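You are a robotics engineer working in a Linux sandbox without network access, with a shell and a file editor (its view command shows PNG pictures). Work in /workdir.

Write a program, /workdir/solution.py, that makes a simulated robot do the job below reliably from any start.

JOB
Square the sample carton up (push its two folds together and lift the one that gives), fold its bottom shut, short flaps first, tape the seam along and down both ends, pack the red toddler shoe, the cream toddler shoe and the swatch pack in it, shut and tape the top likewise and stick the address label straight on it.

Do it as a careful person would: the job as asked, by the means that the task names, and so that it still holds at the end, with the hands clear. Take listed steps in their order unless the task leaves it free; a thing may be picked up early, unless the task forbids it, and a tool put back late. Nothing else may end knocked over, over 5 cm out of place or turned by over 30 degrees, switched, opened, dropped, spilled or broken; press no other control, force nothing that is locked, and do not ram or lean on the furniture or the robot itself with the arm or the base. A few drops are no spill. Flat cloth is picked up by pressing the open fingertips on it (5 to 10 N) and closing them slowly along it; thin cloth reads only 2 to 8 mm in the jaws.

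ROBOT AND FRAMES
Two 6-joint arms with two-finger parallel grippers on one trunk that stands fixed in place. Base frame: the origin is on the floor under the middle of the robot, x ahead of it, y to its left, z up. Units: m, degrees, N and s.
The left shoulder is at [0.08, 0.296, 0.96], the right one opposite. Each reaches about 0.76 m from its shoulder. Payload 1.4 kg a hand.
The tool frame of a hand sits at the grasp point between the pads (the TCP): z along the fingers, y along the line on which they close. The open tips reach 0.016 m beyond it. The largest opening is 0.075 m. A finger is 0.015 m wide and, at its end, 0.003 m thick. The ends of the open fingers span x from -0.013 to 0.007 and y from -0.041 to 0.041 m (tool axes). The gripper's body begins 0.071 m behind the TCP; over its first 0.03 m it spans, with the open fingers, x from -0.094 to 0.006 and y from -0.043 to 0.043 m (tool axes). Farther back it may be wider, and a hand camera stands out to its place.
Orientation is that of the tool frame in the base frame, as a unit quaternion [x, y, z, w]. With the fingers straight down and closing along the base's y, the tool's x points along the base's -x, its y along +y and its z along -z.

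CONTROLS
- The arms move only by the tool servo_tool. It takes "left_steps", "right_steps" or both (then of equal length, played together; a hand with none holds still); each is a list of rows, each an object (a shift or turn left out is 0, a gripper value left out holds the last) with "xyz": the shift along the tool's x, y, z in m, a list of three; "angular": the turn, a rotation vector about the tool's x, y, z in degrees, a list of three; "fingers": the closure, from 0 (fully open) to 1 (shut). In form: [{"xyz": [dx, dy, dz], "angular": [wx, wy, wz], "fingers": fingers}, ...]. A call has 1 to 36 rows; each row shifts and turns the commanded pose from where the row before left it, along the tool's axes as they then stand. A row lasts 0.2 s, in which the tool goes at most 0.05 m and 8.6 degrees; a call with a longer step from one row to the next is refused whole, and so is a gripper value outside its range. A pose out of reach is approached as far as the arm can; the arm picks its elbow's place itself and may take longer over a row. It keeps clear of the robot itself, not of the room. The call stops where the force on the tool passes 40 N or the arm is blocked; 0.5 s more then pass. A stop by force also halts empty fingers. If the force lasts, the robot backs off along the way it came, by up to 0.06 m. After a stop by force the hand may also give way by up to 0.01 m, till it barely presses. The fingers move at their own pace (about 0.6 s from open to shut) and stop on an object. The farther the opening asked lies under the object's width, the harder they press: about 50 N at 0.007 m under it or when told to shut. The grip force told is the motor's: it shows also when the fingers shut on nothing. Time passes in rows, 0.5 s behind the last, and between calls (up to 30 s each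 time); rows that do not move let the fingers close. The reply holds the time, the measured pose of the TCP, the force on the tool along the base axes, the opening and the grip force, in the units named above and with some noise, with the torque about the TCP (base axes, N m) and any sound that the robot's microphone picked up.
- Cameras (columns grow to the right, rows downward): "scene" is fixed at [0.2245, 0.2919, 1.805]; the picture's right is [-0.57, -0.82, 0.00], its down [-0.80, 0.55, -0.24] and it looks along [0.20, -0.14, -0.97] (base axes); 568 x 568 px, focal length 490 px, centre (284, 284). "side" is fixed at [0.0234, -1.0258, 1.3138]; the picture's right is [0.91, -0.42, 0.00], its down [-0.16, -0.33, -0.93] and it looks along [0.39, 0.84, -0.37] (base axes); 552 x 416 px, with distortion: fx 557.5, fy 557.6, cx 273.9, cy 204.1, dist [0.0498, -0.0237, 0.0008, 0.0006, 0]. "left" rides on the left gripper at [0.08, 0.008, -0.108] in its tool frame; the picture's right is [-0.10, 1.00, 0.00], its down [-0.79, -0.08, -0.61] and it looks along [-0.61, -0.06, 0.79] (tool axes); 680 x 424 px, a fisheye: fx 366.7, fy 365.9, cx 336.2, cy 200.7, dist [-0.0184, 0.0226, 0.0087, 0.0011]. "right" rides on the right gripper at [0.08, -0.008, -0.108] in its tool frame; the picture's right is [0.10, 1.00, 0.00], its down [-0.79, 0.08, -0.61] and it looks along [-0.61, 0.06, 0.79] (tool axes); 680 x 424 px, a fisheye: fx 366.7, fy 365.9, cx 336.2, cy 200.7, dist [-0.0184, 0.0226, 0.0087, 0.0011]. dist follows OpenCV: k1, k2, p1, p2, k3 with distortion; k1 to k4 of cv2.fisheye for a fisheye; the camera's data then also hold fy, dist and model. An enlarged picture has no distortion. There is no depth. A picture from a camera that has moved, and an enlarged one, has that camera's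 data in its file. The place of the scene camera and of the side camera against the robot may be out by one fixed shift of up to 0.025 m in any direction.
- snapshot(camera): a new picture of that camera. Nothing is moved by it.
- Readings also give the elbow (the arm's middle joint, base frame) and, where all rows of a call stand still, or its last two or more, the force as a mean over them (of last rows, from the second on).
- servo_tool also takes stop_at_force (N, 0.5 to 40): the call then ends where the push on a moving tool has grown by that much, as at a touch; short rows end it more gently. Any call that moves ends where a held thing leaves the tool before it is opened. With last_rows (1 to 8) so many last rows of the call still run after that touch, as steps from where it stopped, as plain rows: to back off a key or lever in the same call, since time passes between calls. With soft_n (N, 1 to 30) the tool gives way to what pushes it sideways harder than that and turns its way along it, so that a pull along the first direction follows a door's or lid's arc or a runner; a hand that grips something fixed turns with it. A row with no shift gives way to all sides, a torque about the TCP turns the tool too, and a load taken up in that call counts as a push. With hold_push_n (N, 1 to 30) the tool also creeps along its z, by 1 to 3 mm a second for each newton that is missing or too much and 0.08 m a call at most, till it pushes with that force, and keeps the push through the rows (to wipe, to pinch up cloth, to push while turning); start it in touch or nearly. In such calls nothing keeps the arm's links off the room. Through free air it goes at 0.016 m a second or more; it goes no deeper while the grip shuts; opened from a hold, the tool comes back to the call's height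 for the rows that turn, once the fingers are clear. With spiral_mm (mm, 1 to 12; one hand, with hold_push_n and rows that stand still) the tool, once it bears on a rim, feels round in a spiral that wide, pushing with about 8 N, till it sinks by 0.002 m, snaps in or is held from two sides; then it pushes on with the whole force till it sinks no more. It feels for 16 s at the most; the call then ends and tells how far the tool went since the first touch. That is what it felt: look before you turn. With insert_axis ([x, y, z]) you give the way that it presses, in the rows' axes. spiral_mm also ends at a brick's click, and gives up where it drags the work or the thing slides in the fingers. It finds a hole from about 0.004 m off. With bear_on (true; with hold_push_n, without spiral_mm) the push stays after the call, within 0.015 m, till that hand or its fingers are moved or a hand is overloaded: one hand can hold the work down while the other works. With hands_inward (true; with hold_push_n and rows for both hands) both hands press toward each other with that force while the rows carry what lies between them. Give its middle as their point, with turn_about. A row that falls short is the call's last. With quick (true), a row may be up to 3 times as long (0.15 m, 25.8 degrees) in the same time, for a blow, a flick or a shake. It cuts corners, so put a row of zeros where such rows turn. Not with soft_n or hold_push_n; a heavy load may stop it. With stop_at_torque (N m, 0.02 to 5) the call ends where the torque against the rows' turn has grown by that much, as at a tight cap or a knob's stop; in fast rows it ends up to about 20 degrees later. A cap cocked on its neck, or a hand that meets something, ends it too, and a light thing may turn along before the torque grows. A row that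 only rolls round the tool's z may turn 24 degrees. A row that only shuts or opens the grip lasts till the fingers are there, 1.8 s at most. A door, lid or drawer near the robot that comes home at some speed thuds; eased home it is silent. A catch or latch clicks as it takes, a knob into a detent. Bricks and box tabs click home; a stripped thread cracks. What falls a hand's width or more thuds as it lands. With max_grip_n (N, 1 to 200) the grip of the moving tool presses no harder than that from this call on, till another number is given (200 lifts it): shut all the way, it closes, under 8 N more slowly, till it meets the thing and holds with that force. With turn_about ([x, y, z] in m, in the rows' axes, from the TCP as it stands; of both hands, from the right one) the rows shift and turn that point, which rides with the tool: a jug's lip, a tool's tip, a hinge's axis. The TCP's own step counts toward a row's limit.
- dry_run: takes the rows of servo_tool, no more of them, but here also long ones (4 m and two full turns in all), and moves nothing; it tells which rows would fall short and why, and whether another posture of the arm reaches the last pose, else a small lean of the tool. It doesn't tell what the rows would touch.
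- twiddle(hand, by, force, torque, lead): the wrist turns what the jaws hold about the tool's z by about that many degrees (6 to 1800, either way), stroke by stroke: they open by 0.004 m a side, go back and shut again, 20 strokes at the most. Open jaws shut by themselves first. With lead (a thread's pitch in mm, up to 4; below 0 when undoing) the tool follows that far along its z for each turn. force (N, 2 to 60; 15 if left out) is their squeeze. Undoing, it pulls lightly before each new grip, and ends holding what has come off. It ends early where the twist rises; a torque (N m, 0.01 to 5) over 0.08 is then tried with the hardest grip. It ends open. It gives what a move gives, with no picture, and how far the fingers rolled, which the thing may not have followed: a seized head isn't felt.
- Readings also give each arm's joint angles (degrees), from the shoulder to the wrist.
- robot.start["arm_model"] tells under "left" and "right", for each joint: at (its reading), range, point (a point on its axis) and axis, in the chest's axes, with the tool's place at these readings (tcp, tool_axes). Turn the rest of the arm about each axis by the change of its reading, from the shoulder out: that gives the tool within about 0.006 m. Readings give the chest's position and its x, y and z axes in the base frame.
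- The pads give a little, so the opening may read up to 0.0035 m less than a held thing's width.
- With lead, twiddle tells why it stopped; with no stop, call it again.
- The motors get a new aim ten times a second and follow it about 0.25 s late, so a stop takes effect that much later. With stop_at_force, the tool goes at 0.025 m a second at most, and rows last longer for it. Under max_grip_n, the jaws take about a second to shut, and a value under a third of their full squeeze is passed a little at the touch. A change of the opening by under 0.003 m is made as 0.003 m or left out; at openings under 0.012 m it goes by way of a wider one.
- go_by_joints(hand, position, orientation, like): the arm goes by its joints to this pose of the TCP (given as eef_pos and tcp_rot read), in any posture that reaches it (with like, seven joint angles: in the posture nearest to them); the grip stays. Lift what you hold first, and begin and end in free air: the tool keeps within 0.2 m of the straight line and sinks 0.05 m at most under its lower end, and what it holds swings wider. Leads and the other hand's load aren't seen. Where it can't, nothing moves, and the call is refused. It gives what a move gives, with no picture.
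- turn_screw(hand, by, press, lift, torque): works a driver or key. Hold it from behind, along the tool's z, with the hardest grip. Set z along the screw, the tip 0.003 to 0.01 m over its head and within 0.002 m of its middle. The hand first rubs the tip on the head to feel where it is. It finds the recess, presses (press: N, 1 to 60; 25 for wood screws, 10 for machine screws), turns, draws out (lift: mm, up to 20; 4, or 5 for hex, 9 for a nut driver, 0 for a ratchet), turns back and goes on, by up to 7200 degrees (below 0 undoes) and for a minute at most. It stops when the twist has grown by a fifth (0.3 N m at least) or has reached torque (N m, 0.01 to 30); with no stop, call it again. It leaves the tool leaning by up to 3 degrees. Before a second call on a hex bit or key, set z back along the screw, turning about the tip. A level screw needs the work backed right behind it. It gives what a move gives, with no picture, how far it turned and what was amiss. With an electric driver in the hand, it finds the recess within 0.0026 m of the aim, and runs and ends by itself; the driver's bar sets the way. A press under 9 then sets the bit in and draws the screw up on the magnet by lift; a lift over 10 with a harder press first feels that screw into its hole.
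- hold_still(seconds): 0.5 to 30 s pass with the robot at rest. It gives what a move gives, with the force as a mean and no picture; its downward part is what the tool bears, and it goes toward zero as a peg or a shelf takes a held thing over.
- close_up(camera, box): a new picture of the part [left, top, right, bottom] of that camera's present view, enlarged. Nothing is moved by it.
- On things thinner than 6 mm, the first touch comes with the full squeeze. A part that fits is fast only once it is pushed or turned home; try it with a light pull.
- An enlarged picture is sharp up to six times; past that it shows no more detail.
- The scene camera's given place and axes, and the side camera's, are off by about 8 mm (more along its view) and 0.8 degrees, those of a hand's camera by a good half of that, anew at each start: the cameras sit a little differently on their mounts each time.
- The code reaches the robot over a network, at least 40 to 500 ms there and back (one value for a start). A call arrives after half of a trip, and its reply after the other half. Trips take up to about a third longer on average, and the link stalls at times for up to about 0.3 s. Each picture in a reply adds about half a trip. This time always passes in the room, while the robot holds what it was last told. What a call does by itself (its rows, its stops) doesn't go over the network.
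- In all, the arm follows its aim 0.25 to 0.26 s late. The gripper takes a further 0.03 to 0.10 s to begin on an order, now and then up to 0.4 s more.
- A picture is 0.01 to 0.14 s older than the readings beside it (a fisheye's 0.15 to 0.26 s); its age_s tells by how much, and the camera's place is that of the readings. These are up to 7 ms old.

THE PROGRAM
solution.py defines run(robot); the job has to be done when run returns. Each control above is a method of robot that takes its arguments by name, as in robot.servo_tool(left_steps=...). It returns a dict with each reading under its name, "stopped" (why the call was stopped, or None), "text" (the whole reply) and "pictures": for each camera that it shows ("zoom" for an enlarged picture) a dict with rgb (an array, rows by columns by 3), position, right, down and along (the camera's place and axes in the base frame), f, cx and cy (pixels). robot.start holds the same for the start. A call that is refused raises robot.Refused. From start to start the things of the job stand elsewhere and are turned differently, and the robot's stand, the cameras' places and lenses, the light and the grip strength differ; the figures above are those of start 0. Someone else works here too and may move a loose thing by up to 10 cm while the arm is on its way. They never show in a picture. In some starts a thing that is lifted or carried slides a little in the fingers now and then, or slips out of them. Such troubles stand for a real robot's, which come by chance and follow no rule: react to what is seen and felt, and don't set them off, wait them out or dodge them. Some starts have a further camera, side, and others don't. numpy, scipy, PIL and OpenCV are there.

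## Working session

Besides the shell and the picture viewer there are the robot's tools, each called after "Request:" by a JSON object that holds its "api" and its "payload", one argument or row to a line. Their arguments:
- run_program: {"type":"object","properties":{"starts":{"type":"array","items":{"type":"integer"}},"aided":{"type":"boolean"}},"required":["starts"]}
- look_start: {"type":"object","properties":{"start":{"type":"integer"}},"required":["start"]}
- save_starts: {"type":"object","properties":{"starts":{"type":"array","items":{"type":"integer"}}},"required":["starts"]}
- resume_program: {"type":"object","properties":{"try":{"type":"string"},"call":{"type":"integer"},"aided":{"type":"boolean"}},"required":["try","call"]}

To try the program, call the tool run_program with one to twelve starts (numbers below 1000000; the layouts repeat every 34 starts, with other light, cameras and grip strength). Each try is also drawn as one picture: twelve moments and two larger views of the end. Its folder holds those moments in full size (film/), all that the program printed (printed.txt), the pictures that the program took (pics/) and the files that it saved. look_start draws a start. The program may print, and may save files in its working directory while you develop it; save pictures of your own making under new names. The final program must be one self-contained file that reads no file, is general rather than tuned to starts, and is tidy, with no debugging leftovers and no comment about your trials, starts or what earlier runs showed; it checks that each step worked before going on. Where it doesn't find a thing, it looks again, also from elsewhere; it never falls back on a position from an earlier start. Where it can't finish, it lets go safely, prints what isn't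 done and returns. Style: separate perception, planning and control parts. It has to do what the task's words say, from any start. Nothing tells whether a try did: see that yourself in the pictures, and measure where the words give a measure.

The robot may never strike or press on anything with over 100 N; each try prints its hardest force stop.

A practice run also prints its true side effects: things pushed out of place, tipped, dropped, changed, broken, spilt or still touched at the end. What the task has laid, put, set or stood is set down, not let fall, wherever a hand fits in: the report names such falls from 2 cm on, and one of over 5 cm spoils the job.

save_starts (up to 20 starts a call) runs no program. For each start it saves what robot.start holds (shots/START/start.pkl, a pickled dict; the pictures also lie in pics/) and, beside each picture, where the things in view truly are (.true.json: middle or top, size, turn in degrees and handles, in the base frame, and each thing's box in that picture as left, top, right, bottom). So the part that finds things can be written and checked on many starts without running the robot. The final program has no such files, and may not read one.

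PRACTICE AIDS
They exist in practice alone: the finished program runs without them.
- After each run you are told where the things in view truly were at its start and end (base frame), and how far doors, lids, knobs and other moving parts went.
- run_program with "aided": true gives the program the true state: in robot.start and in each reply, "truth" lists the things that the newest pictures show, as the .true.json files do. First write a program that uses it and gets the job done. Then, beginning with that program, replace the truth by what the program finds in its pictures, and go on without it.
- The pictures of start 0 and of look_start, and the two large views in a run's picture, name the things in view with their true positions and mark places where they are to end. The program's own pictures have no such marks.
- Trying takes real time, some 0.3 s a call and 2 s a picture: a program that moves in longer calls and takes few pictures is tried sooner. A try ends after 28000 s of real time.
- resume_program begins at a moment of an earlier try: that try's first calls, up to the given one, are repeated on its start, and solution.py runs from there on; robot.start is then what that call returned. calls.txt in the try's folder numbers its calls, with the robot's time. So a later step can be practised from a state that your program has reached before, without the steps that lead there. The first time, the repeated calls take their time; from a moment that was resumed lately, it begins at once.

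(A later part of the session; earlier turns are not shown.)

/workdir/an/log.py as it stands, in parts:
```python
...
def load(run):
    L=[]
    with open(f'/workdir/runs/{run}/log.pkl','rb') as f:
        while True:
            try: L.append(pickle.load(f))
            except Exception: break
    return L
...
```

```bash
cd /workdir && grep -n "def gun_grasp" -A22 dev/lib.py; grep -n "def carton" -A10 dev/lib.py; grep -n "def flat_frame" -A8 dev/lib.py; cat an/log.py an/p1.py an/lay.py an/fake.py dev/cal2.py; cat v.sh last.sh
```

```text
215:def gun_grasp(tau,u=-0.07,flip=False):
216-    t=math.radians(tau); Rg=np.column_stack([[-math.cos(t),0,-math.sin(t)],[0,1,0],[math.sin(t),0,-math.cos(t)]])
217-    if flip: Rg=Rg@rz(180)
218-    return np.array([u,-0.0175,-0.002])-ROLLER,Rg
219-def gun_rot(d,th,n=UP):
220-    th=math.radians(th); u=-n*math.cos(th)+d*math.sin(th); v=-d*math.cos(th)-n*math.sin(th)
221-    return np.column_stack([u,v,np.cross(u,v)])
198:def carton(b):
199-    """true frame of the front wall: origin, X (left->right), Y (bottom->top), Z (front->back), wall angle"""
200-    th=[abs(o-b.T[k]['now']) for k,o in (('right wall',0),('left wall',0),('back wall',180)) if k in b.fresh]
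201-    def fit(t):
202-        c,s=math.cos(math.radians(t)),math.sin(math.radians(t)); u=np.array([c,0,s]); n=np.array([-s,0,c]); A=[];B=[]
203-        L=np.array([-.12,0,.0018]); Rr=np.array([.12,0,.0018]); Y=np.array([0,1.,0])
204-        mid={'front':np.zeros(3),'left':L+.085*u+.0018*n,'right':Rr+.085*u-.0018*n,'back':.17*u+[0,0,.0036]}
205-        for k,m in mid.items():
206-            if k+' wall' in b.fresh: A.append(m);B.append(b.T[k+' wall']['centre'])
207-            for e,sg in (('bottom',-1),('top',1)):
208-                if f'{k} {e} flap' in b.fresh: A.append(m+Y*sg*(.0505 if k in('front','back') else .0468));B.append(b.T[f'{k} {e} flap']['pivot'])
194:def flat_frame(b):
195-    t=b.T['inside']; a=t['yaw']; ex=rz(a)@[1,0,0]; ey=np.cross(UP,ex)
196-    o=np.array(t['top'])+0.0445*ey; o[2]=TABLE
197-    return o,ex,ey
198-def carton(b):
199-    """true frame of the front wall: origin, X (left->right), Y (bottom->top), Z (front->back), wall angle"""
200-    th=[abs(o-b.T[k]['now']) for k,o in (('right wall',0),('left wall',0),('back wall',180)) if k in b.fresh]
201-    def fit(t):
202-        c,s=math.cos(math.radians(t)),math.sin(math.radians(t)); u=np.array([c,0,s]); n=np.array([-s,0,c]); A=[];B=[]
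import pickle,cv2,numpy as np,sys
np.set_printoptions(precision=4,suppress=True,linewidth=170)
def load(run):
    L=[]
    with open(f'/workdir/runs/{run}/log.pkl','rb') as f:
        while True:
            try: L.append(pickle.load(f))
            except Exception: break
    return L
def pic(e):
    p=dict(list(e[2]['pictures'].values())[0]); p['rgb']=cv2.imdecode(p['rgb'],1); return p
def names(tr):
    T={}
    for t in tr or []:
        n=t['name']
        if n=='toddler shoe': n='red shoe' if t['size'][2]<0.0445 else 'cream shoe'
        T[n.replace('sample carton ','')]=t
    return T
def sheet(ims,cols,size,out='/workdir/pics/a.png'):
    ims=[cv2.resize(np.ascontiguousarray(i),size,interpolation=cv2.INTER_AREA) for i in ims]; ims+=[ims[0]*0]*(-len(ims)%cols)
    cv2.imwrite(out,np.vstack([np.hstack(ims[i:i+cols]) for i in range(0,len(ims),cols)])[...,::-1])
def src(*parts):
    import glob,types
    m=types.ModuleType('sol'); sys.modules['sol']=m
    for p in parts:
        f=glob.glob(f'/workdir/src/{p}_*.py')[0]; exec(compile(open(f).read(),f,'exec'),m.__dict__)
    return m
from log import *
import time
globals().update({k:v for k,v in src('a','b').__dict__.items() if k[0]!='_'})
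def flat_truth(T):
    a,b=np.array(T['left wall']['centre']),np.array(T['back wall']['centre']); hd=(heading_of(b-a)+T['inside']['yaw'])/2
    return FlatCarton(((a+yaw(hd)[:,0]*.12)+(b-yaw(hd)[:,0]*.085))/2,hd)
def dd(a,b,per=360): return None if a is None else (((a.centre-b.centre)[:2]*1000).round().astype(int).tolist(),round(float(wrap(a.heading-b.heading,per)),1))
if __name__=='__main__':
  for st in (5,12,27,33):
    L=load(f'036_start{st}'); T={}
    for e in L: T.update(names(e[2].get('truth')))
    ft=flat_truth(T); H={'left':[],'right':[]}; k=0; t0=time.time()
    for i,e in enumerate(L):
        if 'time' in e[2]: r=e[2]
        if e[0]=='snapshot' and e[1]['camera']=='scene': ov=View(pic(e)); white=table_white(ov)
        if e[0]=='close_up' and i<5: sl=Look(View(pic(e)),white)
        if e[0]=='snapshot' and e[1]['camera']!='scene':
            k+=1; h=e[1]['camera']
            if (k+1)//2 in (3,5,7,8): v=View(pic(e)); H[h].append((Look(v,table_white(v)),np.delete(r[h+'_joint angles'],2)))
    f=find_flat_carton(sl); c=Calibration(f,sl,H); a=c.solve(); print(st,dd(f,ft),'->',dd(c.flat,ft),round(a,2),(c.scene_error[0]*1000).round(),round(time.time()-t0,1))
    for h in SIDE:
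        o,sh=c.arm_error[h]; q=np.delete(L[0][2][h+'_joint angles'],2); q2=np.array([20,25,92,63,90,20.])
        print('   ',h,o.round(1),(sh*1000).round(),'tcp err',[((forward(h,q+o)[0]+sh-forward(h,q)[0])*1000).round() for q in (q,q2)],c.tips[h] is not None)
    lk=Look(ov.placed(ov.origin+c.scene_error[0],c.scene_error[1]@ov.axes),white); P=lambda k,o=0:Placed(np.array(T[k]['centre']),T[k]['yaw']+o)
    print('    gun',dd(find_gun(lk),P('red tape gun')),'red',dd(find_red_shoe(lk),P('red shoe'),180),'cream',dd(find_cream_shoe(lk),P('cream shoe'),180),'sw',dd(find_swatch(lk),P('swatch pack'),180),'label',dd(find_label_on_feeder(lk),P('address label',-90)),np.round(find_table_edge(lk),3),round(time.time()-t0,1))
import sys,glob,json,pickle; sys.path.insert(0,'dev')
from lib import *
import cv2
def truth(s):
    T={}
    for f in glob.glob(f'shots/{s}/pics/*.true.json'):
        d=json.load(open(f))
        for t in (d if isinstance(d,list) else d.get('things',d)):
            n=t['name']
            if n=='toddler shoe': n='red shoe' if t['size'][2]<0.0445 else 'cream shoe'
            T[n.replace('sample carton ','')]=t
    return T
def rect(p,z,x0,x1,y0,y1,res):
    X,Y=np.meshgrid(np.arange(x1,x0,-res),np.arange(y1,y0,-res),indexing='ij')
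    u,v=proj(p,np.stack([X,Y,0*X+z],-1)); return cv2.remap(np.array(p['rgb'],np.uint8),u.astype('f4'),v.astype('f4'),cv2.INTER_LINEAR)
if __name__=='__main__':
  ims=[]
  for s in range(34):
    p=pickle.load(open(f'shots/{s}/start.pkl','rb'))['pictures']['scene']
    im=rect(p,0.74,0.1,0.95,-0.62,0.66,0.0045)[...,::-1].copy(); cv2.putText(im,str(s),(2,14),0,.5,(0,255,255),2)
    for x in (.3,.5,.7):
        for y in (-.3,0,.3): cv2.circle(im,(int((.66-y)/.0045),int((.95-x)/.0045)),1,(0,255,0),-1)
    ims.append(im)
  ims+=[ims[0]*0]*2
  cv2.imwrite('pics/a.png',np.vstack([np.hstack(ims[i:i+6]) for i in range(0,36,6)]))
"""dry check of solution.py: replays the log, then answers with ideal readings"""
import sys,os,numpy as np,pickle,importlib.util
os.makedirs('/tmp/fake',exist_ok=True); os.chdir('/tmp/fake')
sp=importlib.util.spec_from_file_location('sol','/workdir/solution.py'); m=importlib.util.module_from_spec(sp); sp.loader.exec_module(m)
from scipy.spatial.transform import Rotation as Rot
log=[]
with open('/workdir/'+m._RES[0]+'/log.pkl','rb') as f:
    for i in range(int(m._RES[1])+1): log.append(pickle.load(f))
class Fake:
    class Refused(Exception): pass
    def __init__(s):
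        s.r=dict([e[2] for e in log if 'time' in e[2]][-1]); s.r['text']='time'; s.r['stopped']=None; s.r['pictures']={}; s.start=s.r
        s.pics=m._Rec._code(log[0][2],False)['pictures']
    def servo_tool(s,**kw):
        for h in ('left','right'):
            p=np.array(s.r[h+'_eef_pos']); R=Rot.from_quat(s.r[h+'_tcp_rot'])
            for row in kw.get(h+'_steps',[]): p=p+R.apply(row.get('xyz',[0,0,0])); R=R*Rot.from_rotvec(np.radians(row.get('angular',[0,0,0])))
            q=m.ik(h,p,R.as_matrix()); s.r[h+'_eef_pos']=p; s.r[h+'_tcp_rot']=R.as_quat()
            if q is not None: s.r[h+'_joint angles']=np.insert(q,2,0)
        s.r['time']+=.7+.2*len(kw.get('left_steps') or kw['right_steps']); return dict(s.r)
    def hold_still(s,seconds): s.r['time']+=seconds; return dict(s.r)
    def snapshot(s,camera): return {'pictures':{camera:s.pics[camera]},'truth':s.r.get('truth',[])}
    def close_up(s,camera,box): return {'pictures':{'zoom':s.pics[camera]},'truth':s.r.get('truth',[])}
r=Fake(); t0=r.r['time']
try: m.run(r)
finally: sys.stdout=m._out; print('sim time',r.r['time']-t0)
def run(robot):
    arms=Arms(robot)
    def go(p,z,x,o=0,h='left',at=ZERO):
        a=Aim(np.array(p),tool_axes(np.array(z),x=np.array(x)),o,at=at)
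        q0=arms.joints(h); q1,mg=inverse(h,a.tcp,a.axes)
        t,R,_,_=forward(h,np.linspace(q0,q1,7)[1:]); arms.move({h:[Aim(t[i],R[i],o,at=ZERO) for i in range(5)]+[a]},step=.04,swing=8)
    go((.3,-.52,.92),(0,0,-1),(-1,1,0),h='right'); go((.3,.52,.92),(0,0,-1),(-1,-1,0),.075)
    t=[t for t in robot.snapshot(camera='scene')['truth'] if t['name']=='toddler shoe' and t['size'][2]<.0445][0]
    c=np.array(t['centre']); x=-yaw(t['yaw'])[:,0]
    go(c+UP*.1,-UP,x,.075); robot.snapshot(camera='left'); go(c+UP*.004,-UP,x,.075); arms.settle('left'); robot.snapshot(camera='left'); arms.grip('left',0,25); arms.wait(.5); print('width',arms.opening('left'))
    go(c+UP*.14,-UP,x); robot.snapshot(camera='left')
    for w in POSES: go(*w); robot.snapshot(camera='left')
    go(c+UP*.14,-UP,x); robot.snapshot(camera='left')
POSES=[((.36,.12,.88),(0,0,-1),(-1,0,0)),((.36,.12,.88),(0,0,-1),(0,1,0)),((.36,.12,.88),(0,0,-1),(-.3,-1,0)),((.42,.0,.88),(0,0,-1),(-1,0,0)),((.3,.5,.88),(0,0,-1),(-1,0,0)),((.52,.3,.88),(0,0,-1),(-1,0,0)),
((.45,.30,.90),(.8,0,-.5),(-1,0,0)),((.40,.10,.90),(.3,-.8,-.55),(-1,0,0)),((.40,.0,1.0),(.1,-.67,-.74),(0,1,0)),((.50,-.1,.9),(.5,-.6,-.6),(0,1,0)),
 ((.55,.15,.92),(.8,-.5,-.5),(0,1,0)),((.55,.15,.92),(.8,-.5,-.5),(0,-1,0)),((.42,.08,1.0),(.9,-.3,-.1),(0,1,.4)),((.45,.25,.9),(.4,.6,-.7),(-1,0,0))]
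#!/bin/bash
# v.sh cols scale [first [count]] : montage of the last run's pictures -> pics/a.png
cd /workdir; d=$(./last.sh); python3 mont.py pics/a.png $1 $2 $(ls $d/pics/*.png | grep -v /000_ | tail -n +${3:-1} | head -${4:-40})
#!/bin/bash
ls -d /workdir/runs/* | sort -t/ -k4 -n | tail -${1:-1}
```

```bash
cd /workdir && cat an/s5.py an/s6.py; ls runs | tail -20; python3 -c "
import json
for t in json.load(open('shots/5/pics/000_scene.true.json')) if isinstance(json.load(open('shots/5/pics/000_scene.true.json')),list) else json.load(open('shots/5/pics/000_scene.true.json')).items(): print(t)
" | cut -c1-330
```

```text
import sys; sys.path.insert(0,'an')
from s1 import *
TH=np.arange(-85,46,5)
def score(s,pg,Rg,C,psi,t1,t2,depth=.05):
    d=rz(psi)@[1,0,0]; Gs=np.array([gun_rot(d,t) for t in TH]); R=Gs@Rg
    rel=np.array([-d*.134-UP*depth,-d*.134]+[d*x+UP*.012 for x in (-.11,-.055,0,.055,.11)]+[d*.134,d*.134-UP*depth])
    P=C[:,None,None]+rel[None,:,None]+(Gs@pg)[None,None]
    q,m=fik(s,P,np.broadcast_to(R,P.shape[:2]+R.shape))
    m[:,:2,TH<t1]=-99; m[:,-2:,TH>t2]=-99; m[:,2:-2,TH>35]=-99
    best=np.full(m[:,0].shape,99.)
    for i in range(len(rel)):
        best=np.minimum(best,m[:,i])
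        for j in range(1,len(TH)): best[:,j]=np.maximum(best[:,j],np.minimum(best[:,j-1],m[:,i,j]))
        for j in range(len(TH)-2,-1,-1): best[:,j]=np.maximum(best[:,j],np.minimum(best[:,j+1],m[:,i,j]))
    return best.max(1)
def grid(s,g,z,t1,t2,xs=np.arange(.34,.55,.04),ys=np.arange(.2,-.21,-.05)):
    C=np.array([[x,y,z] for x in xs for y in ys])
    S=np.array([score(s,*g,C,p,t1,t2) for p in range(0,360,5)]).reshape(72,len(xs),len(ys))
    for i,x in enumerate(xs): print('  %.2f'%x,' '.join('%3d@%3d(%3d)'%(S[:,i,j].max(),S[:,i,j].argmax()*5,S[18,i,j]) for j in range(len(ys))))
if __name__=='__main__':
    for z in (.93,.849):
      for tau in (0,10,20,30,40):
        C=np.array([[x,y,z] for x in np.arange(.34,.56,.02) for y in np.arange(-.2,.31,.02)]); pg,Rg=gun_grasp(tau,-.058)
        S=np.array([score(1,pg,Rg,C,p,0,-30) for p in range(0,360,5)]); i,j=np.unravel_index(S.argmax(),S.shape)
        print(z,tau,(S>3).sum(),'best %.1f'%S.max(),i*5,C[j][:2],'psis',[p*5 for p in range(72) if S[p].max()>3])
    for z in (.93,.849):
      for s,tau in ((1,0),(-1,0),(-1,20)):
        print('flip',z,s,tau); grid(s,gun_grasp(tau,-.045,True),z,5,-50)
import sys; sys.path.insert(0,'an')
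from s1 import *
TH=np.arange(-82,-39,3)
def sc(pg,Rg,C,psi):
    d=rz(psi)@[1,0,0]; out=[]
    for rel,dth in (([d*x+UP*.012 for x in (-.015,.05,.11)],8),([d*.134-UP*.01,d*.134-UP*.06],-6)):
        ms=[]
        for e in (0,dth):
            Gs=np.array([gun_rot(d,t) for t in TH]); R=np.array([gun_rot(d,t+e) for t in TH])@Rg
            P=C+np.array(rel)[:,None]+(Gs@pg)[None]; q,m=fik(1,P,np.broadcast_to(R,P.shape[:1]+R.shape)); ms.append(m.min(0))
        m=np.minimum(*ms); out.append((m.max(),TH[m.argmax()]))
    return out
for tau in (10,20,30,40):
  for z in (.93,.849):
    print('tau',tau,'z',z)
    for c in ((.40,0),(.40,-.15),(.48,0),(.48,-.15)):
        print('  ',c,' | '.join('%d: %3d@%d %3d@%d'%((p,)+sum(sc(*gun_grasp(tau,-.058),np.array(c+(z,)),p),())) for p in (90,100,110,120)))
023_start5
024_start5
025_start5
026_start5
027_start5
028_start5
029_start5
030_start5
031_start5
032_start5
033_start5
034_start5
035_start5
036_start12
036_start27
036_start33
036_start5
037_start16
037_start27
037_start33
('time_s', 0.0)
('things', [{'name': 'sample carton', 'centre': [0.483, -0.041, 0.742], 'size': [0.24, 0.101, 0.004], 'yaw': -91.0, 'tilt': 0, 'foot_top_z': [0.74, 0.743]}, {'name': 'toddler shoe', 'centre': [0.395, 0.424, 0.762], 'size': [0.141, 0.05, 0.044], 'yaw': 2.0, 'tilt': 0, 'foot_top_z': [0.74, 0.784], 'box': [99, 319, 113, 357]}, {'na
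```

```bash
cd /workdir && sed -n 198,214p dev/lib.py; python3 -c "
import json
for t in json.load(open('shots/5/pics/000_scene.true.json'))['things']: print({k:v for k,v in t.items() if k not in ('box',)})
" | cut -c1-300; python3 an/lay.py
```

```text
def carton(b):
    """true frame of the front wall: origin, X (left->right), Y (bottom->top), Z (front->back), wall angle"""
    th=[abs(o-b.T[k]['now']) for k,o in (('right wall',0),('left wall',0),('back wall',180)) if k in b.fresh]
    def fit(t):
        c,s=math.cos(math.radians(t)),math.sin(math.radians(t)); u=np.array([c,0,s]); n=np.array([-s,0,c]); A=[];B=[]
        L=np.array([-.12,0,.0018]); Rr=np.array([.12,0,.0018]); Y=np.array([0,1.,0])
        mid={'front':np.zeros(3),'left':L+.085*u+.0018*n,'right':Rr+.085*u-.0018*n,'back':.17*u+[0,0,.0036]}
        for k,m in mid.items():
            if k+' wall' in b.fresh: A.append(m);B.append(b.T[k+' wall']['centre'])
            for e,sg in (('bottom',-1),('top',1)):
                if f'{k} {e} flap' in b.fresh: A.append(m+Y*sg*(.0505 if k in('front','back') else .0468));B.append(b.T[f'{k} {e} flap']['pivot'])
        if 'inside' in b.fresh: A.append(np.array([0,-.0445,.0865]));B.append(b.T['inside']['top'])
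        A=np.array(A);B=np.array(B); R,e=Rot.align_vectors(B-B.mean(0),A-A.mean(0)); R=R.as_matrix()
        return e,B.mean(0)-R@A.mean(0),R,t
    e,o,R,t=min((fit(t) for t in (th[:1] or range(2,178,2))),key=lambda x:x[0])
    return o,R[:,0],R[:,1],R[:,2],t
ROLLER=np.array([0.141,-0.050,0])
{'name': 'sample carton', 'centre': [0.483, -0.041, 0.742], 'size': [0.24, 0.101, 0.004], 'yaw': -91.0, 'tilt': 0, 'foot_top_z': [0.74, 0.743]}
{'name': 'toddler shoe', 'centre': [0.395, 0.424, 0.762], 'size': [0.141, 0.05, 0.044], 'yaw': 2.0, 'tilt': 0, 'foot_top_z': [0.74, 0.784]}
{'name': 'sample carton inside', 'top': [0.439, -0.04, 0.828], 'size': [0.228, 0.158], 'yaw': -91.0}
{'name': 'toddler shoe', 'centre': [0.384, 0.321, 0.763], 'size': [0.141, 0.05, 0.045], 'yaw': 11.0, 'tilt': 0, 'foot_top_z': [0.74, 0.785]}
{'name': 'swatch pack', 'centre': [0.578, 0.352, 0.752], 'size': [0.075, 0.046, 0.025], 'yaw': 60.0, 'tilt': 0, 'foot_top_z': [0.74, 0.765]}
{'name': 'address label', 'centre': [0.439, -0.43, 0.815], 'size': [0.076, 0.114, 0.0], 'yaw': -91.0, 'tilt': 0, 'foot_top_z': [0.814, 0.816]}
{'name': 'label feeder', 'centre': [0.465, -0.43, 0.777], 'size': [0.12, 0.118, 0.075], 'yaw': -91.0, 'tilt': 0, 'foot_top_z': [0.74, 0.815]}
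{'name': 'red tape gun', 'centre': [0.502, 0.148, 0.769], 'size': [0.307, 0.125, 0.058], 'yaw': 9.0, 'tilt': 0, 'foot_top_z': [0.74, 0.798], 'handles': [[0.412, 0.117, 0.769]]}
{'name': 'sample carton left bottom flap', 'centre': [0.394, -0.003, 0.749], 'handles': [[0.359, -0.03, 0.75]], 'moves': 'turns', 'axis': [-0.02, -1.0, 0.03], 'pivot': [0.437, -0.004, 0.749], 'now': 0.0, 'shut_open': [90.0, 0.0]}
{'name': 'sample carton right bottom flap', 'centre': [0.388, -0.243, 0.745], 'handles': [[0.354, -0.215, 0.744]], 'moves': 'turns', 'axis': [0.02, 1.0, -0.03], 'pivot': [0.431, -0.245, 0.745], 'now': -0.0, 'shut_open': [90.0, 0.0]}
{'name': 'sample carton back bottom flap', 'centre': [0.385, -0.208, 0.752], 'handles': [[0.35, -0.246, 0.752]], 'moves': 'turns', 'axis': [-0.02, -1.0, 0.0], 'pivot': [0.428, -0.209, 0.752], 'now': 0.0, 'shut_open': [90.0, 0.0]}
{'name': 'sample carton front bottom flap', 'centre': [0.389, -0.038, 0.742], 'handles': [[0.356, 0.001, 0.742]], 'moves': 'turns', 'axis': [0.02, 1.0, 0.0], 'pivot': [0.433, -0.039, 0.742], 'now': 0.0, 'shut_open': [90.0, 0.0]}
{'name': 'sample carton left wall', 'centre': [0.484, -0.006, 0.749], 'moves': 'turns', 'axis': [-1.0, 0.02, 0.0], 'pivot': [0.482, -0.091, 0.75], 'now': 2.0, 'shut_open': [90.0, 0.0]}
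{'name': 'sample carton right wall', 'centre': [0.478, -0.246, 0.745], 'moves': 'turns', 'axis': [-1.0, 0.02, 0.0], 'pivot': [0.48, -0.161, 0.743], 'now': 2.0, 'shut_open': [90.0, 0.0]}
{'name': 'sample carton back wall', 'centre': [0.479, -0.211, 0.752], 'moves': 'turns', 'axis': [-1.0, 0.02, 0.0], 'pivot': [0.476, -0.331, 0.75], 'now': 178.0, 'shut_open': [90.0, 0.0]}
{'name': 'sample carton left top flap', 'centre': [0.574, -0.008, 0.749], 'handles': [[0.609, -0.009, 0.749]], 'moves': 'turns', 'axis': [0.02, 1.0, -0.03], 'pivot': [0.531, -0.007, 0.749], 'now': 0.0, 'shut_open': [90.0, 0.0]}
```

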